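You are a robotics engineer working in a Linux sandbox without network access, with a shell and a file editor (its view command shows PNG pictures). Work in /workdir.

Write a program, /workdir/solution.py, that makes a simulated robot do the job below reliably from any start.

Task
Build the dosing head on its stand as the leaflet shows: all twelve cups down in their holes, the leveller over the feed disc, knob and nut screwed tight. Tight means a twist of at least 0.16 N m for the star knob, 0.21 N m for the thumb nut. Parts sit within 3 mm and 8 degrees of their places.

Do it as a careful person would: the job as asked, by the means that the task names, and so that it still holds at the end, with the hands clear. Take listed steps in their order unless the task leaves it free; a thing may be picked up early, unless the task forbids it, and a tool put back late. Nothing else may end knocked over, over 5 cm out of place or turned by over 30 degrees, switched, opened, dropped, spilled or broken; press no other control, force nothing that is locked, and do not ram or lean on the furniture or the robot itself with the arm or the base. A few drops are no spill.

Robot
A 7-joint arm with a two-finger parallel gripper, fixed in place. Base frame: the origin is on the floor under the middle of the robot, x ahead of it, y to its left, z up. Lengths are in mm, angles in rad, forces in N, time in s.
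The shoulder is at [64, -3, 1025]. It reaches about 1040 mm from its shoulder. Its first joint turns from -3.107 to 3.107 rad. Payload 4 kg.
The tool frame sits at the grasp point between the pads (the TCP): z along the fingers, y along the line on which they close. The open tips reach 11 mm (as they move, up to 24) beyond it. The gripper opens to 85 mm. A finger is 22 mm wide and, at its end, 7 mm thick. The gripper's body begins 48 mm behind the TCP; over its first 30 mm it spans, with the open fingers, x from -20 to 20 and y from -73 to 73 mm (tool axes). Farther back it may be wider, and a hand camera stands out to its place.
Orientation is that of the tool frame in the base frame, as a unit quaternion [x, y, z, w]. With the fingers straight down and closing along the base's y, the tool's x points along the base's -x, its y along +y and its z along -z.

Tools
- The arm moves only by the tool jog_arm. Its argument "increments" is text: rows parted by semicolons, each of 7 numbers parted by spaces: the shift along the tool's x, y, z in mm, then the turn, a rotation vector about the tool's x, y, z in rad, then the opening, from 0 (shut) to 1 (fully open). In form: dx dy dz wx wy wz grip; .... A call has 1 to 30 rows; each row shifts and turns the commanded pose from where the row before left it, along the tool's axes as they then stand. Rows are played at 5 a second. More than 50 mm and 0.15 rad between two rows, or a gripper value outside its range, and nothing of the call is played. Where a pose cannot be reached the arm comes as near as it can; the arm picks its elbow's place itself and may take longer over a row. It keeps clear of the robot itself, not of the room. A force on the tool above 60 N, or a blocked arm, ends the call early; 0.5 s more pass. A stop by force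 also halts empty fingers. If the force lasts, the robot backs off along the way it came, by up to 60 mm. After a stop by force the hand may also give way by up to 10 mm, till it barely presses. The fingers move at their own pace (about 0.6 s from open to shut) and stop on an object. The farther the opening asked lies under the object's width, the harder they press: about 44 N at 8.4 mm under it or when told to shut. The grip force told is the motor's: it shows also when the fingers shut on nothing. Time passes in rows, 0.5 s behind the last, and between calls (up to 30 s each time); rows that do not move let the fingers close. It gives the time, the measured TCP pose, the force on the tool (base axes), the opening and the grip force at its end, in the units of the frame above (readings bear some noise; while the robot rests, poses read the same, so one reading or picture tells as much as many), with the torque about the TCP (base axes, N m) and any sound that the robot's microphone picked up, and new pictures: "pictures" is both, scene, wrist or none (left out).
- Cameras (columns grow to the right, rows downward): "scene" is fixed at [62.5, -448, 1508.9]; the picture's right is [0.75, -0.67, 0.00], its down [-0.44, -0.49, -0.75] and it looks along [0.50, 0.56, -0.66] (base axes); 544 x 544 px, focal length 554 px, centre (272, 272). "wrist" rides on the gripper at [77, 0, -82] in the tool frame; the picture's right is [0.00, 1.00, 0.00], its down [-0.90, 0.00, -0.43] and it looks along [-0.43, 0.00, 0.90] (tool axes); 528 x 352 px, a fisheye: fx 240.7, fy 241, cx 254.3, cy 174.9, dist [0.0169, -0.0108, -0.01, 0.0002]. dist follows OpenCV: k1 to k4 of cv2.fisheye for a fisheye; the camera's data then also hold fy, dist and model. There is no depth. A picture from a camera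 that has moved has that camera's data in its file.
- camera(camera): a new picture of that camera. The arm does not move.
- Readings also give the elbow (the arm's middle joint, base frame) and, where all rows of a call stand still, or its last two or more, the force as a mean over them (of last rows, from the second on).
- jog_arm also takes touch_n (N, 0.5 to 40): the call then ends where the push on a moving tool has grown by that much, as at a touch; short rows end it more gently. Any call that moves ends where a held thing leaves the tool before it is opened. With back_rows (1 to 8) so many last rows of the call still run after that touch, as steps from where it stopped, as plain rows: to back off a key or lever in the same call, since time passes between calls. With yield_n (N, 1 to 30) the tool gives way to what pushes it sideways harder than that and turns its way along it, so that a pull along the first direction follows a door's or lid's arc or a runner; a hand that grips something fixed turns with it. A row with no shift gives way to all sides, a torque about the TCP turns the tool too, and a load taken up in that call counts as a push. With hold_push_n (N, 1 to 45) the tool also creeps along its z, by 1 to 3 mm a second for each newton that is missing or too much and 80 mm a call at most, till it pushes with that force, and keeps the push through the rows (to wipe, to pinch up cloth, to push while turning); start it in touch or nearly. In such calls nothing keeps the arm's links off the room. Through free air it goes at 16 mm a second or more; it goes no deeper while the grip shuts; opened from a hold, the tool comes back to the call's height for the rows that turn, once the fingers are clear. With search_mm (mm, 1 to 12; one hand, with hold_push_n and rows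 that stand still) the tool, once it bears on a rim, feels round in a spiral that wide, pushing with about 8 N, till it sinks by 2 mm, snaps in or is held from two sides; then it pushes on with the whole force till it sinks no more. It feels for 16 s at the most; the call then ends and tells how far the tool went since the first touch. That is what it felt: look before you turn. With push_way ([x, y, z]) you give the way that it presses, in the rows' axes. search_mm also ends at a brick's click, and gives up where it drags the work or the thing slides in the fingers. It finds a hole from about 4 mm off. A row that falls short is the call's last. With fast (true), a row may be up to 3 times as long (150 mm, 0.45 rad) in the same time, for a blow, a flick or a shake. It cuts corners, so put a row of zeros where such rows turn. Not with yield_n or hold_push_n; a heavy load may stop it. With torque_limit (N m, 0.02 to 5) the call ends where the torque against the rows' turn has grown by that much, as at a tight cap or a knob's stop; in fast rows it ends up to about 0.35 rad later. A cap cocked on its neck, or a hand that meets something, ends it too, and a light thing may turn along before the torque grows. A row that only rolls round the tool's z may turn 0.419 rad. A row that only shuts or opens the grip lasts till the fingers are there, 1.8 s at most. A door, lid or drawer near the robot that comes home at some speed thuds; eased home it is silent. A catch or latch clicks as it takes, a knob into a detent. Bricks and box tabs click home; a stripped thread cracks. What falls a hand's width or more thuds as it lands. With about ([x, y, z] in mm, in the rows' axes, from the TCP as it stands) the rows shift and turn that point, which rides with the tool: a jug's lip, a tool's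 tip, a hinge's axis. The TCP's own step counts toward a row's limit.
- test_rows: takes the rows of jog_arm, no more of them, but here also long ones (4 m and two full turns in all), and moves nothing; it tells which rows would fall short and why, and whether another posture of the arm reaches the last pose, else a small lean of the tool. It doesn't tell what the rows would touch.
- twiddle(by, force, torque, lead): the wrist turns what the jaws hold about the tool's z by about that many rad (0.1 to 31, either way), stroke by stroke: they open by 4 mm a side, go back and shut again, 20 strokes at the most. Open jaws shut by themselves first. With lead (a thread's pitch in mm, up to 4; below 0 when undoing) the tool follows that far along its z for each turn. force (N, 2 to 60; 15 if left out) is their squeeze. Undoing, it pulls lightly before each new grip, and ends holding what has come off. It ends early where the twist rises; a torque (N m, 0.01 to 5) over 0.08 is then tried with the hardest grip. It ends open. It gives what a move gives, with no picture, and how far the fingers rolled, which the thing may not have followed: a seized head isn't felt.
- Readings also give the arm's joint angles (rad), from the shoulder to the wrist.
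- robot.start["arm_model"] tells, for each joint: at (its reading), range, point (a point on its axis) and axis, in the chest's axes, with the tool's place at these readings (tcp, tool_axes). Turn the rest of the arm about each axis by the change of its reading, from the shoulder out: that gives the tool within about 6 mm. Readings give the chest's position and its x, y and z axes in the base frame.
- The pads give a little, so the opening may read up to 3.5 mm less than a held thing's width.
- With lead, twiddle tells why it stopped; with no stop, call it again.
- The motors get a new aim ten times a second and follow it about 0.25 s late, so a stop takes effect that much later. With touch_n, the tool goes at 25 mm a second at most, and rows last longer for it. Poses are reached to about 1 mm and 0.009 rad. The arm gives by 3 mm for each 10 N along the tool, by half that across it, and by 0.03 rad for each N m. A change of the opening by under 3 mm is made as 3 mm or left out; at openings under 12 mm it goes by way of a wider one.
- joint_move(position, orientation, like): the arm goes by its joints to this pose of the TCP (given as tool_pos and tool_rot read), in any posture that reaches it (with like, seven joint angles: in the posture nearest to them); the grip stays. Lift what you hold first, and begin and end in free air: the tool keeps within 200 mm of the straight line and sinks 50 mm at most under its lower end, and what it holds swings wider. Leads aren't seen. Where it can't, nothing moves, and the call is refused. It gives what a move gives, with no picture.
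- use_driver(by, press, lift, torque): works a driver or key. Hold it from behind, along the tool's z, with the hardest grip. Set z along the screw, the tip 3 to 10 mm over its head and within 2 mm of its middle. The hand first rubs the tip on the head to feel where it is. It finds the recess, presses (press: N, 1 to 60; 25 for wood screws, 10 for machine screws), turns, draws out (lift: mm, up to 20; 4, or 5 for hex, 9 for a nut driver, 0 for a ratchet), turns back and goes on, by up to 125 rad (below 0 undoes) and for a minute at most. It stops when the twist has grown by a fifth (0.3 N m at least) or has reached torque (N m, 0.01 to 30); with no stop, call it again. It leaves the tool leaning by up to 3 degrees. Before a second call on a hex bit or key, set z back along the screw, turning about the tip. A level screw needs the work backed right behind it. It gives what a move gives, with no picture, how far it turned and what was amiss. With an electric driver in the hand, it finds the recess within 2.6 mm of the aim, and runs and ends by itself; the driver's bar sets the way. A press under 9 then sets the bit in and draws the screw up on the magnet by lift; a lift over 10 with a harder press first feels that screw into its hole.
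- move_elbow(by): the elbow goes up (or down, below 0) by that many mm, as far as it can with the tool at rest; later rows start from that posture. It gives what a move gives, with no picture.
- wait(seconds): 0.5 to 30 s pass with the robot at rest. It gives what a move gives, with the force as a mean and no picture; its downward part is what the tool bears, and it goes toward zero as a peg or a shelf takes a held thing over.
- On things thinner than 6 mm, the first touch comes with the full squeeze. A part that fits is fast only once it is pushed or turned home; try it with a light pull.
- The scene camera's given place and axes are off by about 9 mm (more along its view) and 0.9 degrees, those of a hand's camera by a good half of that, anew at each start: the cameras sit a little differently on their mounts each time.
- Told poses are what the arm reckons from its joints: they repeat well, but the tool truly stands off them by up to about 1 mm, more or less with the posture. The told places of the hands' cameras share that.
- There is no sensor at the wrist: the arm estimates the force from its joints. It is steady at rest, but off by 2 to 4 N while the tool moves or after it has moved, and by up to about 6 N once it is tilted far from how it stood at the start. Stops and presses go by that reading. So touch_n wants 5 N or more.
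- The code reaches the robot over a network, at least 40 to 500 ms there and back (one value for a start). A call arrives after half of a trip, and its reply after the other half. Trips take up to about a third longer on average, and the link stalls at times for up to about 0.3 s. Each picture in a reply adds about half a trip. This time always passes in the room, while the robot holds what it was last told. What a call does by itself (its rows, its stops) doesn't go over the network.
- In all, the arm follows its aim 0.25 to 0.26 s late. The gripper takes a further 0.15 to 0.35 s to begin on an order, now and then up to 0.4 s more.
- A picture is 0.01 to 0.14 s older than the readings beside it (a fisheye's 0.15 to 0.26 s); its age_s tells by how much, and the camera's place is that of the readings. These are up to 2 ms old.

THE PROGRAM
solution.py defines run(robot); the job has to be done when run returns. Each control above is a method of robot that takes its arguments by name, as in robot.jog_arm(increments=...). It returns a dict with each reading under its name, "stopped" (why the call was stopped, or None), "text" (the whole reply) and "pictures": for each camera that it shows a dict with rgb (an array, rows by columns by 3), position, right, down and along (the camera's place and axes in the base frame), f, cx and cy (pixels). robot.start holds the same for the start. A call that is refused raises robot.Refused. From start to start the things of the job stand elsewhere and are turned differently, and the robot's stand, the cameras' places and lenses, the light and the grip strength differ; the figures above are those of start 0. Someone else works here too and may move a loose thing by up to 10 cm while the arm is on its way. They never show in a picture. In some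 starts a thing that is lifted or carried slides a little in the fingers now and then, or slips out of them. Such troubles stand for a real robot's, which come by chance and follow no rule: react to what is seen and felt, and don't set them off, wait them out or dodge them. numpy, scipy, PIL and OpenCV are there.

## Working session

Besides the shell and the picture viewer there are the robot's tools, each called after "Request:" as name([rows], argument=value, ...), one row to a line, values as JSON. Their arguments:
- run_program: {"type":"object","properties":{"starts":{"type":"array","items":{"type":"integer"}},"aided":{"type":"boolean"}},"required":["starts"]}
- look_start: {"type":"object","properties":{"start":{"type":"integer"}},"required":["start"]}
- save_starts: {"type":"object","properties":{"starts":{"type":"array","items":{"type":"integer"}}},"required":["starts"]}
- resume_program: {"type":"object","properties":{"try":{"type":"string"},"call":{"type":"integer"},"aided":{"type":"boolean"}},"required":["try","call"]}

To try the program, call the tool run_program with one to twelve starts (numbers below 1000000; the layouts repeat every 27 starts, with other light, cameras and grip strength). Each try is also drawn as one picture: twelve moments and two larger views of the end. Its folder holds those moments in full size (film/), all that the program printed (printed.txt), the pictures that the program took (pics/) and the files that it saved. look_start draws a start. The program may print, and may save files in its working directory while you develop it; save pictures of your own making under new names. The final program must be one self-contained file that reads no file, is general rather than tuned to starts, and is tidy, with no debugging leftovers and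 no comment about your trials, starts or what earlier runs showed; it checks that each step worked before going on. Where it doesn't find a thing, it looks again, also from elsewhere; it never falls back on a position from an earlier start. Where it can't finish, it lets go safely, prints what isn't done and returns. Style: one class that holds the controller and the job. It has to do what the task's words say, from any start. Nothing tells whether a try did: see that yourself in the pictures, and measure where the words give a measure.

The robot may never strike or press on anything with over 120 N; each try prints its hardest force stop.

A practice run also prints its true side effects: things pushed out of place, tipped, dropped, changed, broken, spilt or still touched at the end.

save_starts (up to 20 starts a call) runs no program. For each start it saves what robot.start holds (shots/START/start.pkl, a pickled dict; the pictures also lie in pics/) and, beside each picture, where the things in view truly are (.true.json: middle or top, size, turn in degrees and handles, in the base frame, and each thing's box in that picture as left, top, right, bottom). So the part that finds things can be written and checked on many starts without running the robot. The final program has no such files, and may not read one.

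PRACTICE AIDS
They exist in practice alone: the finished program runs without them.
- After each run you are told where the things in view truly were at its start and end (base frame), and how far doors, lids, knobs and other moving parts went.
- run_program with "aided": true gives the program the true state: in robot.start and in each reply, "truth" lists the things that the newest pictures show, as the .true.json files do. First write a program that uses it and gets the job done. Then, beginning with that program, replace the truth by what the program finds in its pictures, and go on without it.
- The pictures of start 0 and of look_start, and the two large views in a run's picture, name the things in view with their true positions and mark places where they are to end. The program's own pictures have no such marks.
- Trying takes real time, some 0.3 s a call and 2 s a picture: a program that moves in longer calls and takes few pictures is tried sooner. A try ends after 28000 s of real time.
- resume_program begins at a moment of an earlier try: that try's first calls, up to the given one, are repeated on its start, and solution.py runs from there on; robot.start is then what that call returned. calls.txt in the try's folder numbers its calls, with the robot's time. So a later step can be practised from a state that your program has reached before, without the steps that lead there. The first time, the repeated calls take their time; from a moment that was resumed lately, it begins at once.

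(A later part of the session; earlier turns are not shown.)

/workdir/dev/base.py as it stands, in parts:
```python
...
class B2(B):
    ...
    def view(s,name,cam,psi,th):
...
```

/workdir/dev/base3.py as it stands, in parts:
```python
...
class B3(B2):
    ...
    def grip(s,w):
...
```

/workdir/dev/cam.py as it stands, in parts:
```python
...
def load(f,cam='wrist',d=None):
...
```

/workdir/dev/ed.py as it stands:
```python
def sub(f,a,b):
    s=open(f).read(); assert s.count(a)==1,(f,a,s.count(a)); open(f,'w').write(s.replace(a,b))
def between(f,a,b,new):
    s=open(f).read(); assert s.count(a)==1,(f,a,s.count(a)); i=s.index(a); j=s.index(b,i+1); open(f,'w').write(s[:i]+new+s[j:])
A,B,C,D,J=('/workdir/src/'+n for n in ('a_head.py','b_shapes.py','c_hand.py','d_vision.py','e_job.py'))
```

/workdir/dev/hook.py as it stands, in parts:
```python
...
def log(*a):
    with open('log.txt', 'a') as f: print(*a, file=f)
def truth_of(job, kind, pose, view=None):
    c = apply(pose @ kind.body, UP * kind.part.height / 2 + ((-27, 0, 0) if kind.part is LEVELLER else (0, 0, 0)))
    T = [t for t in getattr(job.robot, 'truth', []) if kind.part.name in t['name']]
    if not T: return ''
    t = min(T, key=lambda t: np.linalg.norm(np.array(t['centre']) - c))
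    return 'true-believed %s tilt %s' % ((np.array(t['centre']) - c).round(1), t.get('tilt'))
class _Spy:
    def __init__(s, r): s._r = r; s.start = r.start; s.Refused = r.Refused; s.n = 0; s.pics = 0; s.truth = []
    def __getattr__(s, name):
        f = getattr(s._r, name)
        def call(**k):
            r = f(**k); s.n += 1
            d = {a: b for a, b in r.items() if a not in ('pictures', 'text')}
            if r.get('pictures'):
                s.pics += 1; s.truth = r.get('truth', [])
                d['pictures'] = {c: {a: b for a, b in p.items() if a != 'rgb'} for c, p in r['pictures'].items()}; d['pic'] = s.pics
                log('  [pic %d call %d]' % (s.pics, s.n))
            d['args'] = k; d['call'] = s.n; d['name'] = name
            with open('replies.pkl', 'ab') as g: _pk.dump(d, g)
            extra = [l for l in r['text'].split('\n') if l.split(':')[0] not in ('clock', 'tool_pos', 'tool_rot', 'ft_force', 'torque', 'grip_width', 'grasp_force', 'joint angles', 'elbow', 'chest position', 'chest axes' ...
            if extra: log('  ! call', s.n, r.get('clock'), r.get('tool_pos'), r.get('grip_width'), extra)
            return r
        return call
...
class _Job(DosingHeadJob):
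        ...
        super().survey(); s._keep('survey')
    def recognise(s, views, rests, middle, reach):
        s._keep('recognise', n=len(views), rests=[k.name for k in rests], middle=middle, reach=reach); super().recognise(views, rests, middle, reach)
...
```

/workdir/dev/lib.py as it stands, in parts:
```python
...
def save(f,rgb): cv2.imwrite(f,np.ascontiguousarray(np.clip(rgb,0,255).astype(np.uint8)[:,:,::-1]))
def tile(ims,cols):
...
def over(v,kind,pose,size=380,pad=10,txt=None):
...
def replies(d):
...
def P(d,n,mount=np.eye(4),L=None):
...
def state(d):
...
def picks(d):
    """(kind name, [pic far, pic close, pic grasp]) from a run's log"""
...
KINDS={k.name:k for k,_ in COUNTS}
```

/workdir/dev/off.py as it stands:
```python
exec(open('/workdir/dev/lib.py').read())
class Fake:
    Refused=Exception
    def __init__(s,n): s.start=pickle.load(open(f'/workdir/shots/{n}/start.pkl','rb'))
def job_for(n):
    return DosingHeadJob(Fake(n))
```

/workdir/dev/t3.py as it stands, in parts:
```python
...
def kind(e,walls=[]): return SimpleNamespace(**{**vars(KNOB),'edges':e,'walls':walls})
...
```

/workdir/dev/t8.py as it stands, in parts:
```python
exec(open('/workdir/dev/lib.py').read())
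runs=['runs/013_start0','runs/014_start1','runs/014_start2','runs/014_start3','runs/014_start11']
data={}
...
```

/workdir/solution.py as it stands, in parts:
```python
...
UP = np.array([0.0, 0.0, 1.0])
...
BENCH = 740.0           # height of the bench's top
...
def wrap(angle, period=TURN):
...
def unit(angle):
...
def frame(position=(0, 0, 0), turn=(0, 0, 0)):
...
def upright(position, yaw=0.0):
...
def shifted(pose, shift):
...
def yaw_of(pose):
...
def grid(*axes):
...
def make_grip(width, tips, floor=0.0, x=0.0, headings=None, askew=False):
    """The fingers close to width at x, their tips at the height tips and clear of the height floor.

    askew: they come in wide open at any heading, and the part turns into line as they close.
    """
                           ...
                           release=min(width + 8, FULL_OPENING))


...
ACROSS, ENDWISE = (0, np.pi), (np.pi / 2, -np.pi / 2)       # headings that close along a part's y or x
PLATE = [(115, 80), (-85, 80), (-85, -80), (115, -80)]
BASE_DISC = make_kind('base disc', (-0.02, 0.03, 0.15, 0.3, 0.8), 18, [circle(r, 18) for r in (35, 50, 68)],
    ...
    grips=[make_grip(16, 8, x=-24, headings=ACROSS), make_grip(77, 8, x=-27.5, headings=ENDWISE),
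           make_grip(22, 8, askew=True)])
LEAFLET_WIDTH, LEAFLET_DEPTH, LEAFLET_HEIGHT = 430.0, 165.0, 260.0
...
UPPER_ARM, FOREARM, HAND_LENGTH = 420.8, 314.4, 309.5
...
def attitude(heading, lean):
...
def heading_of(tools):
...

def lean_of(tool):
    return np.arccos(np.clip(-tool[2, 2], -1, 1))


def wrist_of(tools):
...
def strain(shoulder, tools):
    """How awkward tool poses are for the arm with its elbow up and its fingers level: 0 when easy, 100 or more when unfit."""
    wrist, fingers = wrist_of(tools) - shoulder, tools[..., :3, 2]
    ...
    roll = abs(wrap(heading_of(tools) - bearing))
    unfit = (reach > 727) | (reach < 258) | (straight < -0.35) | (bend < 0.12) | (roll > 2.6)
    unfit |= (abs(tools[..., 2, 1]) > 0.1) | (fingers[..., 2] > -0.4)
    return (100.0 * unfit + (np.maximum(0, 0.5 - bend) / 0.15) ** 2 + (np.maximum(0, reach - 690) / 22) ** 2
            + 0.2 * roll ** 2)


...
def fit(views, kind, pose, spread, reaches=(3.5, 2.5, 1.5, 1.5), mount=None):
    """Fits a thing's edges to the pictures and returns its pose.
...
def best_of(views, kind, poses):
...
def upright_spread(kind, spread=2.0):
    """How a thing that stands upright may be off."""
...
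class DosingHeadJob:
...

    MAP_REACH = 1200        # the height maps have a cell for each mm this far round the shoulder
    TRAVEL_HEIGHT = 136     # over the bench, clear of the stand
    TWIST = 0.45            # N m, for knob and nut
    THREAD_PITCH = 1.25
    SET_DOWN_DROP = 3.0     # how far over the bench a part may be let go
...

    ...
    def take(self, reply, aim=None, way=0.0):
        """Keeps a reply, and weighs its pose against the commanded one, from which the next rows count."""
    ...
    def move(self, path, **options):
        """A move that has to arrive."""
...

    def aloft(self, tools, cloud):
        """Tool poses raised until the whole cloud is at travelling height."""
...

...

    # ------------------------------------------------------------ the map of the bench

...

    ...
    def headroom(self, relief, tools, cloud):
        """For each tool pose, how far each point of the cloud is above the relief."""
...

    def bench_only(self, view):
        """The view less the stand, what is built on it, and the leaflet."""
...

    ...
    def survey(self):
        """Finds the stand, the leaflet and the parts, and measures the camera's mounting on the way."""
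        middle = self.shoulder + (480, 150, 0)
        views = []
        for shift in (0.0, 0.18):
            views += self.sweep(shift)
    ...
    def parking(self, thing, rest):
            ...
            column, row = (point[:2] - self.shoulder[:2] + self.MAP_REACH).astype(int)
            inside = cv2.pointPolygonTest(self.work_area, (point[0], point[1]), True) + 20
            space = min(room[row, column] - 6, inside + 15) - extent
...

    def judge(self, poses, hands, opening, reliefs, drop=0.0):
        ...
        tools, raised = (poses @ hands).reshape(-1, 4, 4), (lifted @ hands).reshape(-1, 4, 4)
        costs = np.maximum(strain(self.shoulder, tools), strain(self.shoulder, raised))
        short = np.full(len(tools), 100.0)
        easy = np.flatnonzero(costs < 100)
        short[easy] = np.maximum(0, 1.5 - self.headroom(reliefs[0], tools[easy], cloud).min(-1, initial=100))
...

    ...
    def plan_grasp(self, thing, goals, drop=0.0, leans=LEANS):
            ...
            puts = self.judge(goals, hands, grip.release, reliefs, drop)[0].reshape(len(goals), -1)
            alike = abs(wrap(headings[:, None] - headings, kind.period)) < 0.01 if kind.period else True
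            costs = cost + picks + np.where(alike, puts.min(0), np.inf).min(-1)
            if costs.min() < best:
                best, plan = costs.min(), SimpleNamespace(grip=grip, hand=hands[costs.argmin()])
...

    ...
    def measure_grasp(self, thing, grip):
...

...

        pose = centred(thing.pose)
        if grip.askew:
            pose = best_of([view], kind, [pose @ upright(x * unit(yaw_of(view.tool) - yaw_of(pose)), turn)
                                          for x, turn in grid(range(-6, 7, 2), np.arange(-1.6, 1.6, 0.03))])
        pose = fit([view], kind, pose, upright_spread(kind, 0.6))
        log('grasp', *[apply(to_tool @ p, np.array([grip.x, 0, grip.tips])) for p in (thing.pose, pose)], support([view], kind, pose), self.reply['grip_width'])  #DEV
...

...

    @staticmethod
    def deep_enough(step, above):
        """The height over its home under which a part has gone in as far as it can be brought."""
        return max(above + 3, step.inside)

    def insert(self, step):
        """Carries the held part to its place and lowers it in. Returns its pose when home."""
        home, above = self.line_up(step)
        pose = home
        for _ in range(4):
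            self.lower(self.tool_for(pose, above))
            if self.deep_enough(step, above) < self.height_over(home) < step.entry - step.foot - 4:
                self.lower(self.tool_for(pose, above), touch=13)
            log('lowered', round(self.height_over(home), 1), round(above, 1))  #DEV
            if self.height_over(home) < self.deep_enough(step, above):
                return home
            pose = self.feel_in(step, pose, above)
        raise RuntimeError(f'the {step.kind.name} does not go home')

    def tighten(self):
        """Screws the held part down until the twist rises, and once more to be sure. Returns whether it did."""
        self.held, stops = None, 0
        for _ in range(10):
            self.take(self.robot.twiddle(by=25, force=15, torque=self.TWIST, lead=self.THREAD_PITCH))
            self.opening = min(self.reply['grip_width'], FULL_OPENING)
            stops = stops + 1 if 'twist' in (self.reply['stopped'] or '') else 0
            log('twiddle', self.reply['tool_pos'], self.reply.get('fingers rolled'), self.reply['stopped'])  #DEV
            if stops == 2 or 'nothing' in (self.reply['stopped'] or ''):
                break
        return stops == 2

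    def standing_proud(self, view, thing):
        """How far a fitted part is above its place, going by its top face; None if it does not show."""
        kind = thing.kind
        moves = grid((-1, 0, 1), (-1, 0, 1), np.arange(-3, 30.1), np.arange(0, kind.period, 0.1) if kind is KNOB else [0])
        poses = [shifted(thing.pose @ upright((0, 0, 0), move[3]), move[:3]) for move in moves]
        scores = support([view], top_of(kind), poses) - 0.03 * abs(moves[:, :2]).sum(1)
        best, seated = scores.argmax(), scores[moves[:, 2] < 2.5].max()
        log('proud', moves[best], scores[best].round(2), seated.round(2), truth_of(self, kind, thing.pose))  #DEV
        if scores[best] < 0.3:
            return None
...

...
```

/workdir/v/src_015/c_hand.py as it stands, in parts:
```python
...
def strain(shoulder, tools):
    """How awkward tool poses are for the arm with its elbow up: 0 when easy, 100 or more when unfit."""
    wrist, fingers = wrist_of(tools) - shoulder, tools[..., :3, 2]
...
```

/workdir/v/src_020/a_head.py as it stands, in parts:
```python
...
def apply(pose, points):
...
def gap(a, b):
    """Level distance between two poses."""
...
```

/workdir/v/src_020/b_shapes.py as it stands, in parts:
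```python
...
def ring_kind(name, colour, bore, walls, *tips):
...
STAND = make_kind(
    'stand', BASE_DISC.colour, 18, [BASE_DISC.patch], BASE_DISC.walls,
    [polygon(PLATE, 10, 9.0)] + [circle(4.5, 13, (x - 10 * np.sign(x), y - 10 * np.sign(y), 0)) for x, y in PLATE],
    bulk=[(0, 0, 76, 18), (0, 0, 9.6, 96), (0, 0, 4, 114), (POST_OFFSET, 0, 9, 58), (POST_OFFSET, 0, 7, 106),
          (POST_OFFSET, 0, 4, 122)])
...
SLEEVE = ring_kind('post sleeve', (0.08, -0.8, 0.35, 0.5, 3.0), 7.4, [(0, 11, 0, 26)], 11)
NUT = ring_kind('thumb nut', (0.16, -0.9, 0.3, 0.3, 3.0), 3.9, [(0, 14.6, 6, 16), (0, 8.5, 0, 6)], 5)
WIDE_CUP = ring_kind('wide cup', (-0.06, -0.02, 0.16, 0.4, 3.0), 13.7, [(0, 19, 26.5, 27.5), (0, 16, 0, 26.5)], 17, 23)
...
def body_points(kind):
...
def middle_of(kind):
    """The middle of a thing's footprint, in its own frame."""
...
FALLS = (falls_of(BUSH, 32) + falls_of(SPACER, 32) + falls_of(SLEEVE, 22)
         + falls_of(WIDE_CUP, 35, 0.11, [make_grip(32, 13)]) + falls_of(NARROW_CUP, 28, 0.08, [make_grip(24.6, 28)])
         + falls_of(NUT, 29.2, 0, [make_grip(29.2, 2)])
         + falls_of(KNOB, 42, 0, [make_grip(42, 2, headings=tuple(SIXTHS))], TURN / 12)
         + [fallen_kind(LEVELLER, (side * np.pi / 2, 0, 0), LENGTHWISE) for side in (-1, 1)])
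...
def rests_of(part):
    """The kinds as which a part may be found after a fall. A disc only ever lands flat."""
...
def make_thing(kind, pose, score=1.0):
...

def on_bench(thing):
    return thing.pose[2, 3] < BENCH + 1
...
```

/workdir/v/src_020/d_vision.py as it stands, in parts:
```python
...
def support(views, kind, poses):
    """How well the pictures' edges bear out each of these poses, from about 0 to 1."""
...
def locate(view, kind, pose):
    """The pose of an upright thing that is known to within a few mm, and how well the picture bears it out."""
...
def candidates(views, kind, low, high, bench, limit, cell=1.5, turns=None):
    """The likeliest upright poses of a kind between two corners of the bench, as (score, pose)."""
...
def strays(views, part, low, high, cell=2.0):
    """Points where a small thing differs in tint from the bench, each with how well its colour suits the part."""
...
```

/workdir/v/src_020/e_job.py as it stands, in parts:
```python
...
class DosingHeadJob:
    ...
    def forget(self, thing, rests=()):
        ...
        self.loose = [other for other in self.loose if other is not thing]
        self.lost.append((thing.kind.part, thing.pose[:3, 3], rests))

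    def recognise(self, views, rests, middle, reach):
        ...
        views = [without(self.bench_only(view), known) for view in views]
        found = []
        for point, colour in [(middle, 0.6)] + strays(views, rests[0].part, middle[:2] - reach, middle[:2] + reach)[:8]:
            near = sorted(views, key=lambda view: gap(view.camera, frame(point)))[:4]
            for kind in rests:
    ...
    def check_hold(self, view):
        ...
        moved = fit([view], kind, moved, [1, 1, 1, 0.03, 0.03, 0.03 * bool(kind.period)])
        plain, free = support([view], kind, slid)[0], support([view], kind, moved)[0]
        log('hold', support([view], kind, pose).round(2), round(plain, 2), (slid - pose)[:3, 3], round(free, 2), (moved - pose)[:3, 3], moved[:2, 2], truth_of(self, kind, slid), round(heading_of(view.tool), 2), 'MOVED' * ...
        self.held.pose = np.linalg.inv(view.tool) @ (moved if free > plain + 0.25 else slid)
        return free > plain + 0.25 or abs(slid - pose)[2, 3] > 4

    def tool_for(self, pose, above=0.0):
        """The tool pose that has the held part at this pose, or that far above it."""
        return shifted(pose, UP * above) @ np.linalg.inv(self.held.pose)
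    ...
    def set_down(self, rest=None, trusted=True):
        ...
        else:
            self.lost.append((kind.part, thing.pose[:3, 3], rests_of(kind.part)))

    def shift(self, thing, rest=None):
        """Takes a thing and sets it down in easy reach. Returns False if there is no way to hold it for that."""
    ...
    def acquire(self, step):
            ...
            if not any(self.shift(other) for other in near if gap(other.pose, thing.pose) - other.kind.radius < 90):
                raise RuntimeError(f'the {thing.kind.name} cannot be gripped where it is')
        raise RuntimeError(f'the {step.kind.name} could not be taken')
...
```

```bash
cd /workdir; cat > /tmp/e.py <<'EOF'
exec(open('/workdir/dev/ed.py').read())
# askew grips on the arm
sub(B,'''    askew: they come in wide open at any heading, and the part turns into line as they close.''',
'''    askew: they come in wide open and out of line, and the part turns into line as they close.''')
sub(B,'''PLATE = [''','''ASKEW = tuple(grid(ACROSS, np.arange(-7, 8) * 0.15).sum(1))
PLATE = [''')
sub(B,'''           make_grip(22, 8, askew=True)])''','''           *(make_grip(16, 8, x=x, headings=ASKEW, askew=True) for x in (-27.5, -40))])''')
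sub(J,'''            alike = abs(wrap(headings[:, None] - headings, kind.period)) < 0.01 if kind.period else True
            costs = cost + picks + np.where(alike, puts.min(0), np.inf).min(-1)
''','''            skews = wrap(headings, np.pi) * grip.askew
            alike = abs(wrap((headings - skews)[:, None] - headings, kind.period)) < 0.01 if kind.period else True
            costs = cost + picks + 12 * skews ** 2 + np.where(alike, puts.min(0), np.inf).min(-1)
''')
between(J,"        if grip.askew:\n            pose = best_of","        pose = fit([view], kind, pose, upright_spread(kind, 0.6))",'''        if grip.askew:
            pose = pose @ upright((grip.x, 0, 0), wrap(heading_of(view.tool) - yaw_of(pose), np.pi))
            pose = best_of([view], kind, [pose @ frame((x - grip.x, 0, 0)) for x in range(-15, 16)])
''')
# strain: level fingers are judged where they grip
sub(C,'''    """How awkward tool poses are for the arm with its elbow up and its fingers level: 0 when easy, 100 or more when unfit."""''',
'''    """How awkward tool poses are for the arm with its elbow up: 0 when easy, 100 or more when unfit."""''')
sub(C,'''    unfit = (reach > 727) | (reach < 258) | (straight < -0.35) | (bend < 0.12) | (roll > 2.6)
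    unfit |= (abs(tools[..., 2, 1]) > 0.1) | (fingers[..., 2] > -0.4)
''','''    unfit = (reach > 727) | (reach < 258) | (straight < -0.35) | (bend < 0.12) | (roll > 2.6)
''')
sub(C,'''def lean_of(tool):''','''def tilt_of(tool):
    """The turn about a level axis that takes the fingers from straight down to where they point."""
    axis = np.cross(tool[:3, 2], UP)
    return axis * lean_of(tool) / (np.linalg.norm(axis) + 1e-9)


def lean_of(tool):''')
sub(J,'''        costs = np.maximum(strain(self.shoulder, tools), strain(self.shoulder, raised))
''','''        costs = np.maximum(strain(self.shoulder, tools), strain(self.shoulder, raised))
        costs += 100 * ((abs(tools[:, 2, 1]) > 0.1) | (tools[:, 2, 2] > -0.4))     # fingers level, and pointing down
''')
sub(J,'''    TRAVEL_HEIGHT = 136     # over the bench, clear of the stand
''','''    TRAVEL_HEIGHT = 136     # over the bench, clear of the stand
    CARRY_HEIGHTS = (64, 82, 102, TRAVEL_HEIGHT)    # the first is clear of any loose part
''')
between(J,"    def aloft(self, tools, cloud):","    # ------------------------------------------------------------ the map",'''    @staticmethod
    def aloft(tools, cloud, height=TRAVEL_HEIGHT):
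        """Tool poses raised until the whole cloud is that high over the bench."""
        tools = np.array(tools)
        lowest = (tools[..., 2, :3] @ cloud.T).min(-1) + tools[..., 2, 3]
        tools[..., 2, 3] += np.maximum(0, BENCH + height - lowest)
        return tools

    def rise(self, goal):
        if goal[2, 3] > self.aim[2, 3] + 3:
            self.move([goal])

    def route(self, ends, inward, easing):
        """Poses from one end to the other. Midway the wrist is drawn inward and the lean is eased."""
        wrists, tilts = wrist_of(ends) - self.shoulder, np.array([tilt_of(end) for end in ends])
        headings = np.array([heading_of(frame(turn=-tilt) @ end) for tilt, end in zip(tilts, ends)])
        untwisted = np.arctan2(wrists[:, 1], wrists[:, 0]) + (self.reply['joint angles'][6], 0.0)
        headings = untwisted + wrap(headings - untwisted)
        turning = np.hypot(headings[1] - headings[0], np.linalg.norm(tilts[1] - tilts[0]))
        count = int(max(np.linalg.norm(wrists[1] - wrists[0]) / 38, turning / 0.11)) + 1
        nearest = min(380, *np.linalg.norm(wrists[:, :2], axis=1))
        path = []
        for share in np.arange(count + 1) / count:
            blend, middle = np.array([1 - share, share]), np.sin(np.pi * share)
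            wrist = blend @ wrists
            radius = np.linalg.norm(wrist[:2])
            wrist[:2] *= max(nearest, radius - inward * middle) / radius
            tool = frame(turn=blend @ tilts * (1 - easing * middle)) @ attitude(blend @ headings, 0)
            path.append(shifted(tool, self.shoulder + wrist + HAND_LENGTH * tool[:3, 2]))
        return path

    def travel(self, goal):
        """Rises, and goes to the goal or to the pose over it. A part is carried over the bench and not needlessly high."""
        cloud, relief = self.cloud(), self.relief(12)
        routes = []
        for height, inward, easing in grid(self.CARRY_HEIGHTS[0 if self.held else -1:], (0, 50, 110, 190), (0, 0.6)):
            path = self.aloft(self.route(self.aloft([self.aim, goal], cloud, height), inward, easing), cloud, height)
            room = self.headroom(relief, path[1:], cloud).min()
            cost = 100 * max(0, 12 - room) + strain(self.shoulder, path).mean() + height / 100 + inward / 100 + easing
            if self.held:
                cost += max(0, -min(self.depth_in_area(tool[:3, 3]) for tool in path)) / 10
            routes.append((cost, room, path))
        cost, room, path = min(routes, key=lambda item: item[0])
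        if self.held: log('route', round(cost, 1), round(room), (path[0] - self.aim)[2, 3].round(), len(path))  #DEV
        if room < 0:
            raise RuntimeError('there is no clear way for the hand')
        self.rise(path[0])
        self.move(path[1:])

    def unwind(self):
        """Takes the arm, by its joints, into the posture with the elbow up and the wrist untwisted."""
        self.rise(self.aloft(self.aim, self.cloud()))
        for radius, height, turn in grid((420, 500), (360, 440), (0, 0.4, -0.4)):
            bearing = self.bearing(self.tool[:3, 3]) + turn
            position = self.shoulder * (1, 1, 0) + radius * unit(bearing) + UP * (BENCH + height)
            orientation = Rotation.from_matrix(attitude(bearing, 0)[:3, :3]).as_quat()
            try:
                self.take(self.robot.joint_move(position=position.tolist(), orientation=orientation.tolist(),
                                                like=[bearing, 0.3, 0.0, 1.4, 0.0, 1.4, 0.0]))
            except self.robot.Refused as refusal:
                log('refused', refusal)  #DEV
                continue
            log('unwound', self.reply['tool_pos'], self.reply['joint angles'])  #DEV
            if abs(self.reply['joint angles'][2]) < 0.8:
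                return
        raise RuntimeError('the arm could not be brought into its working posture')

''')
sub(J,'''    def bench_only(self, view):''','''    def depth_in_area(self, point):
        """How far a point lies within the part of the bench on which the things were laid out."""
        return cv2.pointPolygonTest(self.work_area, (point[0], point[1]), True)

    def bench_only(self, view):''')
sub(J,"cv2.pointPolygonTest(self.work_area, (point[0], point[1]), True) + 20","self.depth_in_area(point) + 20")
sub(J,'''        middle = self.shoulder + (480, 150, 0)
        views = []
''','''        self.unwind()
        middle = self.shoulder + (480, 150, 0)
        views = []
''')
EOF
python3 /tmp/e.py; cat src/*.py dev/hook.py > solution.py; cat >> solution.py <<'EOF'
def run(robot):
    job=_Job(_Spy(robot)); j0=robot.start['joint angles']; job.unwind(); print(job.robot.n, job.reply['clock'], job.reply['joint angles'], job.reply['stopped'])
EOF
```

```text
(no output)
```

Request:
run_program(starts=[10,13,22], aided=true)

```text
start 10: the program ran to its end; ended at 8 s after 1 calls; force stops 0; side effects: none; picture: runs/021_start10/film.png
truly, at the start (base frame, mm): thrust bush middle [700.0, 393.0, 748.0], turned -118.0 degrees; cup disc middle [684.0, 565.0, 753.0], turned 167.0 degrees; wide cup middle [545.0, 479.0, 754.0], turned 81.0 degrees; wide cup middle [447.0, 474.0, 754.0], turned 175.0 degrees; wide cup middle [433.0, 553.0, 754.0], turned 112.0 degrees; wide cup middle [437.0, 660.0, 754.0], turned -173.0 degrees; wide cup middle [542.0, 660.0, 754.0], turned 4.0 degrees; wide cup middle [547.0, 376.0, 754.0], turned -35.0 degrees; dose spacer middle [475.0, 419.0, 746.0], turned -11.0 degrees; feed disc middle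 [683.0, 12.0, 752.0], turned -83.0 degrees; narrow cup middle [462.0, 241.0, 763.0], turned -140.0 degrees; narrow cup middle [524.0, 88.0, 763.0], turned 166.0 degrees; narrow cup middle [614.0, -132.0, 763.0], turned 100.0 degrees; narrow cup middle [540.0, -63.0, 763.0], turned 72.0 degrees; narrow cup middle [523.0, -217.0, 763.0], turned -126.0 degrees; narrow cup middle [571.0, 202.0, 763.0], turned -27.0 degrees
truly, at the end (base frame, mm): thrust bush middle [700.0, 393.0, 748.0], turned -118.0 degrees; cup disc middle [684.0, 565.0, 753.0], turned 167.0 degrees; wide cup middle [545.0, 479.0, 754.0], turned 81.0 degrees; wide cup middle [447.0, 474.0, 754.0], turned 175.0 degrees; wide cup middle [433.0, 553.0, 754.0], turned 112.0 degrees; wide cup middle [437.0, 660.0, 754.0], turned -173.0 degrees; wide cup middle [542.0, 660.0, 754.0], turned 4.0 degrees; wide cup middle [547.0, 376.0, 754.0], turned -35.0 degrees; dose spacer middle [475.0, 419.0, 746.0], turned -11.0 degrees; feed disc middle [683.0, 12.0, 752.0], turned -83.0 degrees; narrow cup middle [462.0, 241.0, 763.0], turned -140.0 degrees; narrow cup middle [524.0, 88.0, 763.0], turned 166.0 degrees; narrow cup middle [614.0, -132.0, 763.0], turned 100.0 degrees; narrow cup middle [540.0, -63.0, 763.0], turned 72.0 degrees; narrow cup middle [523.0, -217.0, 763.0], turned -126.0 degrees; narrow cup middle [571.0, 202.0, 763.0], turned -27.0 degrees
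1 8.0 [-0.023, 0.255, 0.035, 1.386, -0.005, 1.501, 0.009] None

start 13: the program ran to its end; ended at 7 s after 1 calls; force stops 0; side effects: none; picture: runs/021_start13/film.png
truly, at the start (base frame, mm): thrust bush middle [454.0, 421.0, 748.0], turned 141.0 degrees; cup disc middle [673.0, 354.0, 753.0], turned -82.0 degrees; wide cup middle [443.0, 134.0, 754.0], turned -90.0 degrees; wide cup middle [529.0, 451.0, 754.0], turned -90.0 degrees; wide cup middle [629.0, 588.0, 754.0], turned 160.0 degrees; wide cup middle [782.0, 158.0, 754.0], turned 178.0 degrees; wide cup middle [548.0, 328.0, 754.0], turned -86.0 degrees; wide cup middle [731.0, 496.0, 754.0], turned -101.0 degrees; dose spacer middle [454.0, 212.0, 746.0], turned 60.0 degrees; feed disc middle [652.0, -78.0, 752.0], turned 173.0 degrees; narrow cup middle [680.0, -210.0, 763.0], turned -64.0 degrees; narrow cup middle [440.0, -203.0, 763.0], turned 159.0 degrees; narrow cup middle [521.0, -179.0, 763.0], turned 165.0 degrees; narrow cup middle [492.0, -73.0, 763.0], turned 104.0 degrees; narrow cup middle [698.0, -306.0, 763.0], turned -112.0 degrees; narrow cup middle [521.0, 39.0, 763.0], turned -124.0 degrees
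truly, at the end (base frame, mm): thrust bush middle [454.0, 421.0, 748.0], turned 141.0 degrees; cup disc middle [673.0, 354.0, 753.0], turned -82.0 degrees; wide cup middle [443.0, 134.0, 754.0], turned -90.0 degrees; wide cup middle [529.0, 451.0, 754.0], turned -90.0 degrees; wide cup middle [629.0, 588.0, 754.0], turned 160.0 degrees; wide cup middle [782.0, 158.0, 754.0], turned 178.0 degrees; wide cup middle [548.0, 328.0, 754.0], turned -86.0 degrees; wide cup middle [731.0, 496.0, 754.0], turned -101.0 degrees; dose spacer middle [454.0, 212.0, 746.0], turned 60.0 degrees; feed disc middle [652.0, -78.0, 752.0], turned 173.0 degrees; narrow cup middle [680.0, -210.0, 763.0], turned -64.0 degrees; narrow cup middle [440.0, -203.0, 763.0], turned 159.0 degrees; narrow cup middle [521.0, -179.0, 763.0], turned 165.0 degrees; narrow cup middle [492.0, -73.0, 763.0], turned 104.0 degrees; narrow cup middle [698.0, -306.0, 763.0], turned -112.0 degrees; narrow cup middle [521.0, 39.0, 763.0], turned -124.0 degrees
1 7.2 [-0.182, 0.255, -0.009, 1.389, -0.002, 1.496, 0.005] None

start 22: the program ran to its end; ended at 8 s after 1 calls; force stops 0; side effects: none; picture: runs/021_start22/film.png
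truly, at the start (base frame, mm): thrust bush middle [523.0, -52.0, 748.0], turned -165.0 degrees; cup disc middle [599.0, 542.0, 753.0], turned -67.0 degrees; wide cup middle [346.0, 312.0, 754.0], turned -98.0 degrees; wide cup middle [412.0, 342.0, 754.0], turned -1.0 degrees; wide cup middle [496.0, 379.0, 754.0], turned -163.0 degrees; wide cup middle [368.0, 544.0, 754.0], turned 130.0 degrees; wide cup middle [742.0, 361.0, 754.0], turned -153.0 degrees; wide cup middle [635.0, 344.0, 754.0], turned 98.0 degrees; dose spacer middle [404.0, 237.0, 746.0], turned -149.0 degrees; feed disc middle [639.0, -64.0, 752.0], turned 95.0 degrees; narrow cup middle [426.0, 122.0, 763.0], turned 173.0 degrees; narrow cup middle [450.0, -229.0, 763.0], turned -151.0 degrees; narrow cup middle [550.0, -191.0, 763.0], turned 169.0 degrees; narrow cup middle [405.0, 9.0, 763.0], turned -86.0 degrees; narrow cup middle [422.0, -141.0, 763.0], turned 149.0 degrees; narrow cup middle [529.0, -298.0, 763.0], turned 19.0 degrees
truly, at the end (base frame, mm): thrust bush middle [523.0, -52.0, 748.0], turned -165.0 degrees; cup disc middle [599.0, 542.0, 753.0], turned -67.0 degrees; wide cup middle [346.0, 312.0, 754.0], turned -98.0 degrees; wide cup middle [412.0, 342.0, 754.0], turned -1.0 degrees; wide cup middle [496.0, 379.0, 754.0], turned -163.0 degrees; wide cup middle [368.0, 544.0, 754.0], turned 130.0 degrees; wide cup middle [742.0, 361.0, 754.0], turned -153.0 degrees; wide cup middle [635.0, 344.0, 754.0], turned 98.0 degrees; dose spacer middle [404.0, 237.0, 746.0], turned -149.0 degrees; feed disc middle [639.0, -64.0, 752.0], turned 95.0 degrees; narrow cup middle [426.0, 122.0, 763.0], turned 173.0 degrees; narrow cup middle [450.0, -229.0, 763.0], turned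 -151.0 degrees; narrow cup middle [550.0, -191.0, 763.0], turned 169.0 degrees; narrow cup middle [405.0, 9.0, 763.0], turned -86.0 degrees; narrow cup middle [422.0, -141.0, 763.0], turned 149.0 degrees; narrow cup middle [529.0, -298.0, 763.0], turned 19.0 degrees
1 7.7 [-0.066, 0.257, 0.014, 1.386, -0.002, 1.501, 0.003] None
```

```bash
cd /workdir; cat > /tmp/k.py <<'EOF'
exec(open('dev/lib.py').read())
d='runs/020_start8'; L=replies(d); S=state(d); M=S['mount']; ims=[]
for g,h in ((117,118),(125,126)):
    v=P(d,g,M,L); w=P(d,h,M,L)
    p=upright((*apply(v.tool,np.array([0,0,23.]))[:2],BENCH)); p=locate(v,NUT,p)[0]
    ims.append(over(v,NUT,p,500)); q=w.tool@np.linalg.inv(v.tool)@p; ims.append(over(w,NUT,q,500))
    m=fit([w],NUT,q,[1,1,1,.05,.05,0]); m=fit([w],NUT,m,[1,1,1,.05,.05,0]); ims.append(over(w,NUT,m,500)); print((m-q)[:3,3],m[:2,2],support([w],NUT,[q,m]),[t for t in w.reply['truth'] if 'nut' in t['name']],q[:3,3])
save('/tmp/a.png',tile(ims,3))
EOF
python3 /tmp/k.py
```

```text
[0.83 0.58 0.36] [-0.04 -0.04] [0.69 0.79] [] [564.13 163.79 874.  ]
[0.19 0.21 0.44] [-0.02 -0.01] [0.71 0.73] [] [564.54 164.16 874.2 ]
```

View /tmp/a.png

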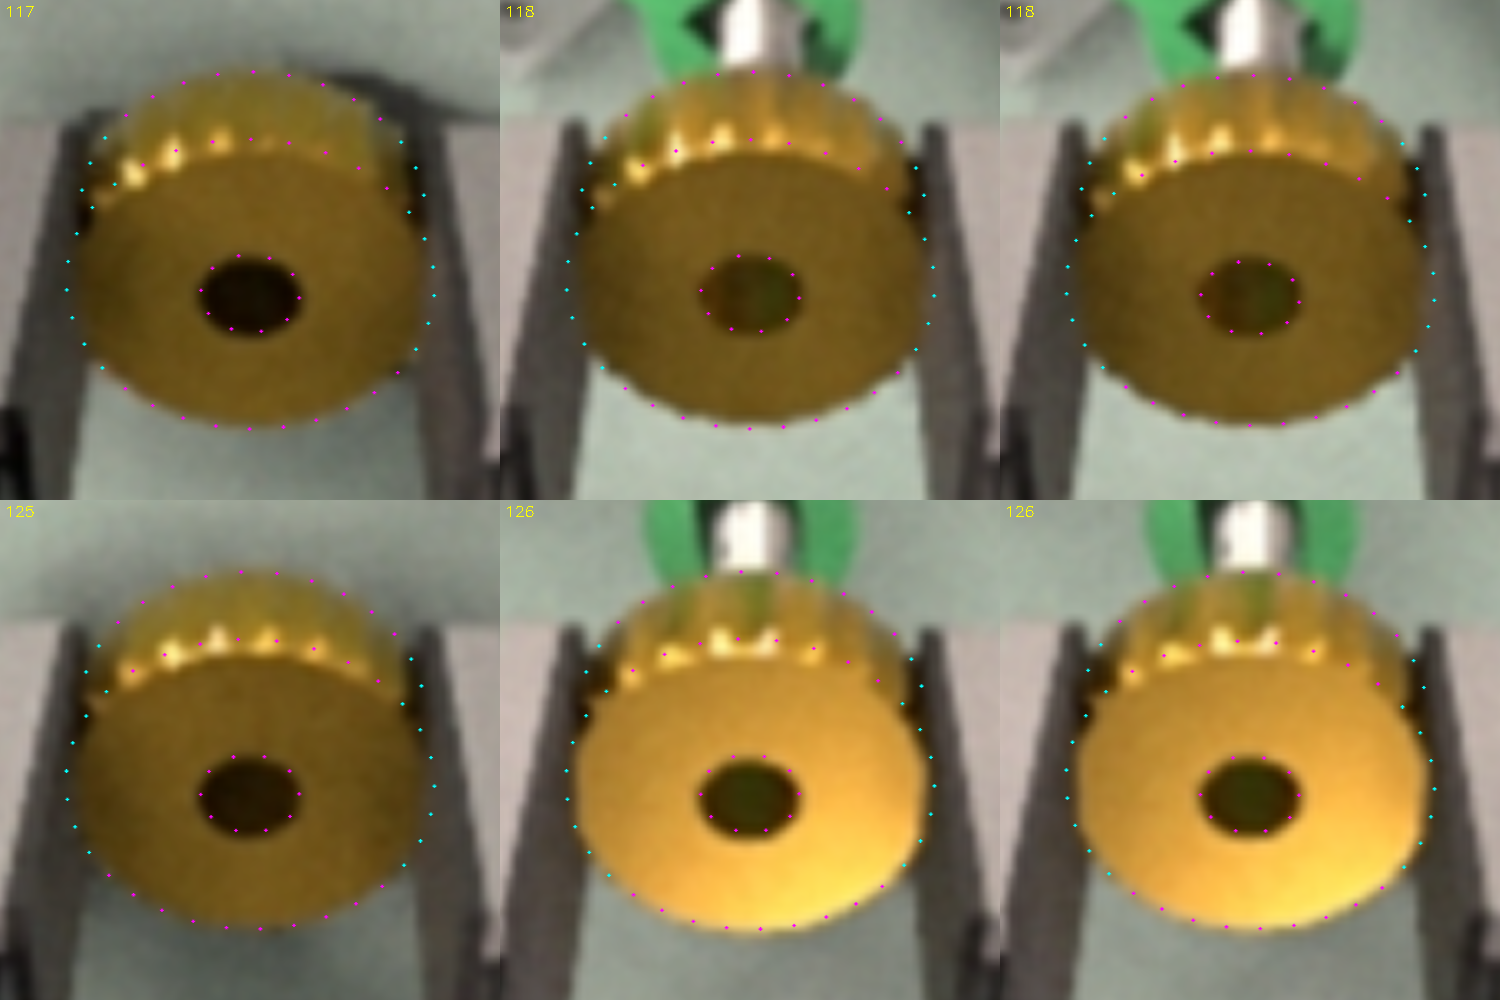

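```bash
cd /workdir; cat > /tmp/k.py <<'EOF'
exec(open('dev/lib.py').read())
import os
for d in ['runs/020_start8','runs/015_start4','runs/015_start5','runs/015_start6','runs/015_start7','runs/014_start1','runs/014_start2']:
    L=replies(d); S=state(d); M=S['mount']
    ps=[p for n,p in picks(d) if n=='thumb nut'][-1]
    vs=[P(d,n,M,L) for n in ps]; out=[]
    for R,lo in ((14.6,6),(14.3,6),(14.0,6),(13.7,6),(14.0,6.7),(14,5.3)):
        K=ring_kind('n',NUT.colour,3.9,[(0,R,lo,16),(0,8.5,0,6)],5)
        p=upright((*apply(vs[2].tool,np.array([0,0,23.]))[:2],BENCH)); r=[locate(v,K,p) for v in vs]
        out.append([x[1] for x in r]+[(np.linalg.inv(vs[2].tool)@r[2][0])[0,3]-(np.linalg.inv(vs[2].tool)@r[1][0])[0,3]])
    print(d,*[np.array(o) for o in out])
EOF
python3 /tmp/k.py
```

```text
runs/020_start8 [ 0.85  0.74  0.7  -0.36] [ 0.84  0.77  0.68 -0.51] [ 0.82  0.82  0.81 -0.42] [ 0.82  0.82  0.8  -0.44] [ 0.83  0.81  0.77 -0.38] [ 0.84  0.82  0.82 -0.41]
runs/015_start4 [0.87 0.74 0.69 0.27] [0.88 0.67 0.65 0.27] [ 0.88  0.66  0.67 -0.01] [0.84 0.73 0.7  0.16] [ 0.86  0.7   0.65 -0.81] [0.87 0.7  0.67 0.12]
runs/015_start5 [ 0.89  0.77  0.74 -0.52] [ 0.88  0.69  0.64 -0.45] [ 0.86  0.75  0.74 -0.38] [ 0.85  0.77  0.77 -0.46] [ 0.87  0.75  0.7  -0.41] [ 0.86  0.73  0.75 -0.32]
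runs/015_start6 [0.9  0.69 0.69 0.16] [0.9  0.69 0.74 0.41] [0.9  0.79 0.78 0.38] [0.89 0.8  0.78 0.32] [0.9  0.79 0.74 0.39] [0.89 0.76 0.8  0.41]
runs/015_start7 [ 0.91  0.77  0.71 -0.19] [ 0.91  0.71  0.66 -0.46] [ 0.91  0.73  0.64 -0.41] [ 0.9   0.74  0.66 -0.42] [ 0.91  0.74  0.61 -0.34] [ 0.91  0.71  0.66 -0.44]
runs/014_start1 [ 0.86  0.72  0.68 -0.02] [ 0.85  0.82  0.77 -0.03] [ 0.84  0.85  0.74 -0.09] [ 0.84  0.85  0.73 -0.08] [ 0.85  0.84  0.73 -0.08] [ 0.84  0.83  0.73 -0.07]
runs/014_start2 [ 0.93  0.81  0.7  -0.33] [ 0.94  0.75  0.76 -0.59] [ 0.93  0.8   0.79 -0.32] [ 0.92  0.82  0.77 -0.28] [ 0.93  0.8   0.78 -0.31] [ 0.93  0.79  0.8  -0.3 ]
```

```bash
cd /workdir; cat > /tmp/e.py <<'EOF'
exec(open('/workdir/dev/ed.py').read())
sub(B,"[(0, 14.6, 6, 16), (0, 8.5, 0, 6)]","[(0, 14, 5.5, 16), (0, 8.5, 0, 5.5)]")
between(J,"        plain, free = support([view], kind, slid)[0]","    def tool_for(",'''        plain, free = support([view], kind, slid)[0], support([view], kind, moved)[0]
        dislodged = free > plain + 0.25 and abs(apply(moved - slid, body_points(kind))).max() > 2.5
        log('hold', support([view], kind, pose).round(2), round(plain, 2), (slid - pose)[:3, 3], round(free, 2), (moved - pose)[:3, 3], moved[:2, 2], truth_of(self, kind, slid), round(heading_of(view.tool), 2), 'MOVED' * int(dislodged))  #DEV
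        self.held.pose = np.linalg.inv(view.tool) @ (moved if dislodged else slid)
        return dislodged or abs(slid - pose)[2, 3] > 4

''')
sub(J,'''            self.lost.append((kind.part, thing.pose[:3, 3], rests_of(kind.part)))

    def shift''','''            self.lost.append((kind.part, centre_of(thing), rests_of(kind.part)))

    def shift''')
sub(J,'''        self.lost.append((thing.kind.part, thing.pose[:3, 3], rests))''','''        self.lost.append((thing.kind.part, centre_of(thing), rests))''')
sub(B,'''def on_bench(thing):''','''def centre_of(thing):
    return apply(thing.pose, middle_of(thing.kind) + UP * thing.kind.height / 2)


def on_bench(thing):''')
between(J,"        found = []\n        for point, colour in [(middle, 0.6)]","            near = sorted(views, key=lambda view: gap(view.camera, frame(point)))[:4]",'''        part, low, high = rests[0].part, middle[:2] - reach, middle[:2] + reach
        blots = strays(views, part, low, high)
        places = [blot for blot in blots if self.depth_in_area(blot[0]) > -50][:6]
        places += [blot for blot in blots if self.depth_in_area(blot[0]) <= -50][:6]
        places += [(centre_of(make_thing(part, pose)) * (1, 1, 0) + UP * BENCH, 0.6)
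                   for _, pose in candidates(views, part, low, high, BENCH, 3, 2.0)]
        found = []
        for point, colour in [(middle, 0.6)] + places:
''')
sub(J,'''                raise RuntimeError(f'the {thing.kind.name} cannot be gripped where it is')''','''                self.forget(thing, rests_of(step.kind))
                raise RuntimeError(f'the {thing.kind.name} cannot be gripped where it is')''')
EOF
python3 /tmp/e.py; cat > /tmp/s.py <<'EOF'
# offline replay of recognise calls
exec(open('/workdir/dev/off.py').read())
ALL={k.name:k for k in FALLS}; ALL.update(KINDS)
for d in sys.argv[1:]:
    L=replies(d)
    for S in pickle.load(open(d+'/snaps.pkl','rb')):
        if S['tag']!='recognise' or S['n']>3: continue
        job=job_for(0); job.shoulder=S['shoulder']; job.mount=S['mount']; job.stand=make_thing(STAND,S['stand']); job.leaflet=S['leaflet']; job.work_area=S['work_area']
        job.loose=[make_thing(ALL[n],p,s) for n,p,s in S['loose']]; job.built=[make_thing(ALL[n],p,s) for n,p,s in S['built']]
        vs=[P(d,n,job.mount,L) for n in range(S['pic']-S['n']+1,S['pic']+1)]
        job.robot.truth=vs[-1].reply.get('truth',[])+vs[0].reply.get('truth',[])
        exec(open('dev/hook.py').read().split('def truth_of')[1].split('class _Spy')[0].join(['def truth_of','']))
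        _l=log; log=lambda *a: a[0]=='recognise' and _l(d[-10:],S['pic'],*a[1:])
        t=time.time(); job.recognise(vs,[ALL[n] for n in S['rests']],S['middle'],S['reach']); log=_l; print('   %.1fs'%(time.time()-t))
EOF
python3 /tmp/s.py runs/020_start12 runs/020_start24 runs/019_start9 2>&1 | cut -c1-260
```

```text
20_start12 36 [('upturned wide cup', [569.0, 688.0], 0.71), ('wide cup', [571.0, 685.0], 0.68), ('upturned wide cup', [569.0, 688.0], 0.62), ('wide cup', [571.0, 685.0], 0.59)] true-believed [-0.5 -1.   0.2] tilt 180
   7.8s
20_start12 43 [('toppled wide cup', [485.0, 365.0], 0.52), ('toppled wide cup', [485.0, 365.0], 0.46), ('upturned wide cup', [544.0, 354.0], 0.45), ('upturned wide cup', [544.0, 356.0], 0.44)] true-believed [-0.8  0.1  0.5] tilt 81
   9.6s
20_start12 50 [('wide cup', [459.0, 349.0], 0.77), ('wide cup', [459.0, 350.0], 0.69), ('upturned wide cup', [461.0, 349.0], 0.61), ('upturned wide cup', [459.0, 348.0], 0.54)] true-believed [-0.  -0.4  0.2] tilt 0
   9.7s
20_start12 56 [('wide cup', [459.0, 348.0], 0.76), ('wide cup', [458.0, 347.0], 0.69), ('wide cup', [458.0, 347.0], 0.68), ('toppled wide cup', [458.0, 347.0], 0.48)] true-believed [-0.6 -1.   0.2] tilt 0
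   9.6s
20_start12 87 [('upturned wide cup', [562.0, 212.0], 0.59), ('wide cup', [564.0, 210.0], 0.54), ('upturned wide cup', [562.0, 212.0], 0.53), ('upturned wide cup', [546.0, 353.0], 0.5)] true-believed [-0.3 -0.8  0.2] tilt 180
   9.7s
20_start12 93 [('upturned wide cup', [544.0, 362.0], 0.37), ('upturned wide cup', [544.0, 363.0], 0.36), ('wide cup', [540.0, 363.0], 0.35), ('wide cup', [541.0, 366.0], 0.34)] true-believed [ 93.5 -56.5  19.2] tilt 0
   7.3s
20_start12 133 [('toppled wide cup', [397.0, 699.0], 0.32), ('toppled wide cup', [398.0, 829.0], 0.31), ('toppled wide cup', [398.0, 829.0], 0.31), ('toppled wide cup', [420.0, 979.0], 0.25)] true-believed [ 241.2 -394.2   15.5] tilt 0
   7.3s
20_start12 149 [('toppled wide cup', [397.0, 698.0], 0.36), ('toppled wide cup', [398.0, 828.0], 0.32), ('toppled wide cup', [398.0, 828.0], 0.3), ('toppled wide cup', [134.0, 806.0], 0.24)] true-believed [ 241.2 -392.5   15.5] tilt 0
   6.5s
20_start12 155 [('toppled wide cup', [429.0, 857.0], 0.36), ('toppled wide cup', [430.0, 861.0], 0.36), ('toppled wide cup', [398.0, 817.0], 0.33), ('wide cup', [427.0, 862.0], 0.26)] true-believed [ 209.1 -552.    15.5] tilt 0
   6.8s
20_start12 161 [('toppled wide cup', [445.0, 996.0], 0.45), ('toppled wide cup', [444.0, 863.0], 0.44), ('toppled wide cup', [444.0, 863.0], 0.43), ('toppled wide cup', [445.0, 997.0], 0.4)] true-believed [ 192.9 -691.1   15.5] tilt 0
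   7.1s
20_start24 113 [('leveller', [921.0, 286.0], 0.75), ('leveller', [921.0, 286.0], 0.75), ('upturned leveller', [930.0, 285.0], 0.59), ('upturned leveller', [929.0, 285.0], 0.58)] 
   36.8s
019_start9 23 [('toppled wide cup', [454.0, 88.0], 0.47), ('toppled wide cup', [454.0, 87.0], 0.41), ('toppled wide cup', [452.0, 86.0], 0.38), ('wide cup', [457.0, 87.0], 0.31)] true-believed [-0.2  0.3  0.5] tilt 81
   10.0s
019_start9 31 [('wide cup', [628.0, -219.0], 0.49), ('toppled wide cup', [475.0, -198.0], 0.48), ('upturned wide cup', [631.0, -219.0], 0.47), ('upturned wide cup', [631.0, -217.0], 0.45)] true-believed [-154.5   21.     3.2] tilt 82
   10.0s
019_start9 38 [('toppled wide cup', [575.0, -194.0], 0.56), ('toppled wide cup', [575.0, -194.0], 0.49), ('toppled wide cup', [575.0, -194.0], 0.49), ('upturned wide cup', [632.0, -224.0], 0.46)] true-believed [ 0.  -0.3  0.5] tilt 81
   8.4s
019_start9 45 [('toppled wide cup', [575.0, -193.0], 0.54), ('toppled wide cup', [575.0, -193.0], 0.47), ('toppled wide cup', [575.0, -193.0], 0.47), ('upturned wide cup', [635.0, -220.0], 0.43)] true-believed [-0.7 -0.4  0.5] tilt 81
   8.5s
019_start9 52 [('toppled wide cup', [577.0, -192.0], 0.45), ('upturned wide cup', [636.0, -216.0], 0.44), ('wide cup', [635.0, -220.0], 0.41), ('toppled wide cup', [577.0, -192.0], 0.39)] true-believed [-0.8 -0.9  0.5] tilt 81
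   8.5s
019_start9 59 [('wide cup', [475.0, -199.0], 0.68), ('upturned wide cup', [474.0, -200.0], 0.58), ('wide cup', [477.0, -194.0], 0.47), ('upturned wide cup', [475.0, -194.0], 0.44)] true-believed [-1.  -0.7  0.2] tilt 0
   8.9s
019_start9 70 [('toppled narrow cup', [436.0, 141.0], 0.8), ('toppled narrow cup', [440.0, 130.0], 0.36), ('upturned narrow cup', [438.0, 136.0], 0.31), ('narrow cup', [438.0, 140.0], 0.28)] true-believed [-0.2 -0.2 -0.2] tilt 85
   12.0s
019_start9 77 [('toppled narrow cup', [552.0, -133.0], 0.79), ('toppled narrow cup', [552.0, -133.0], 0.68), ('toppled narrow cup', [552.0, -133.0], 0.68), ('toppled narrow cup', [676.0, -4.0], 0.31)] true-believed [-0.3 -0.4 -0.2] tilt 85
   12.3s
019_start9 84 [('toppled narrow cup', [549.0, -135.0], 0.79), ('toppled narrow cup', [549.0, -135.0], 0.67), ('toppled narrow cup', [674.0, -10.0], 0.28), ('upturned narrow cup', [631.0, -216.0], 0.27)] true-believed [-0.8  0.2 -0.2] tilt 85
   12.4s
019_start9 91 [('toppled narrow cup', [547.0, -136.0], 0.81), ('toppled narrow cup', [547.0, -136.0], 0.69), ('toppled narrow cup', [731.0, 70.0], 0.29), ('toppled narrow cup', [628.0, -213.0], 0.29)] true-believed [-0.8 -0.  -0.2] tilt 85
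   11.5s
019_start9 98 [('toppled narrow cup', [547.0, -135.0], 0.78), ('toppled narrow cup', [547.0, -135.0], 0.67), ('toppled narrow cup', [547.0, -135.0], 0.67), ('toppled narrow cup', [629.0, -215.0], 0.29)] true-believed [-1.2 -0.3 -0.2] tilt 85
   11.5s
019_start9 105 [('toppled narrow cup', [547.0, -133.0], 0.8), ('toppled narrow cup', [548.0, -134.0], 0.69), ('toppled narrow cup', [631.0, -220.0], 0.3), ('toppled narrow cup', [668.0, -1.0], 0.29)] true-believed [-0.3 -1.9 -0.2] tilt 85
   11.9s
019_start9 112 [('narrow cup', [451.0, 85.0], 0.8), ('narrow cup', [451.0, 85.0], 0.79), ('narrow cup', [451.0, 85.0], 0.79), ('upturned narrow cup', [451.0, 85.0], 0.58)] true-believed [-0.3 -0.8 -0.5] tilt 0
   12.8s
019_start9 123 [('thumb nut', [642.0, 512.0], 0.66), ('toppled thumb nut', [641.0, 514.0], 0.65), ('upturned thumb nut', [640.0, 512.0], 0.62), ('toppled thumb nut', [480.0, 441.0], 0.58)] 
   3.5s
019_start9 130 [('toppled thumb nut', [440.0, 169.0], 0.67), ('toppled thumb nut', [439.0, 169.0], 0.67), ('toppled thumb nut', [439.0, 169.0], 0.66), ('thumb nut', [500.0, 347.0], 0.66)] 
   4.9s
019_start9 137 [('thumb nut', [500.0, 347.0], 0.65), ('toppled thumb nut', [501.0, 348.0], 0.63), ('upturned thumb nut', [501.0, 350.0], 0.6), ('thumb nut', [430.0, 367.0], 0.59)] 
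   4.9s
019_start9 144 [('thumb nut', [503.0, 202.0], 0.66), ('upturned thumb nut', [501.0, 199.0], 0.6), ('thumb nut', [429.0, 367.0], 0.6), ('upturned thumb nut', [430.0, 369.0], 0.6)] 
   4.8s
019_start9 151 [('toppled thumb nut', [513.0, -140.0], 0.65), ('toppled thumb nut', [514.0, -140.0], 0.65), ('toppled thumb nut', [513.0, -140.0], 0.65), ('thumb nut', [514.0, -142.0], 0.52)] 
   4.9s
019_start9 158 [('toppled thumb nut', [439.0, 170.0], 0.67), ('toppled thumb nut', [439.0, 171.0], 0.67), ('thumb nut', [502.0, 202.0], 0.66), ('toppled thumb nut', [439.0, 170.0], 0.66)] 
   4.8s
019_start9 165 [('thumb nut', [646.0, -218.0], 0.83), ('thumb nut', [647.0, -218.0], 0.78), ('thumb nut', [647.0, -218.0], 0.78), ('upturned thumb nut', [647.0, -218.0], 0.57)] 
   3.6s
019_start9 204 [('toppled post sleeve', [528.0, 84.0], 0.76), ('toppled post sleeve', [528.0, 84.0], 0.76), ('toppled post sleeve', [528.0, 84.0], 0.75), ('toppled post sleeve', [507.0, 338.0], 0.38)] 
   5.1s
019_start9 211 [('post sleeve', [519.0, 29.0], 0.79), ('post sleeve', [519.0, 29.0], 0.79), ('post sleeve', [519.0, 29.0], 0.74), ('toppled post sleeve', [519.0, 27.0], 0.49)] 
   5.0s
019_start9 222 [('toppled dose spacer', [519.0, 27.0], 0.79), ('toppled dose spacer', [519.0, 27.0], 0.77), ('toppled dose spacer', [519.0, 27.0], 0.77), ('dose spacer', [505.0, 199.0], 0.54)] true-believed [-0.7 -0.1 -1. ] tilt 90
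   4.7s
019_start9 229 [('dose spacer', [520.0, 29.0], 0.83), ('dose spacer', [520.0, 29.0], 0.82), ('dose spacer', [519.0, 31.0], 0.76), ('dose spacer', [506.0, 199.0], 0.54)] 
   3.8s
```

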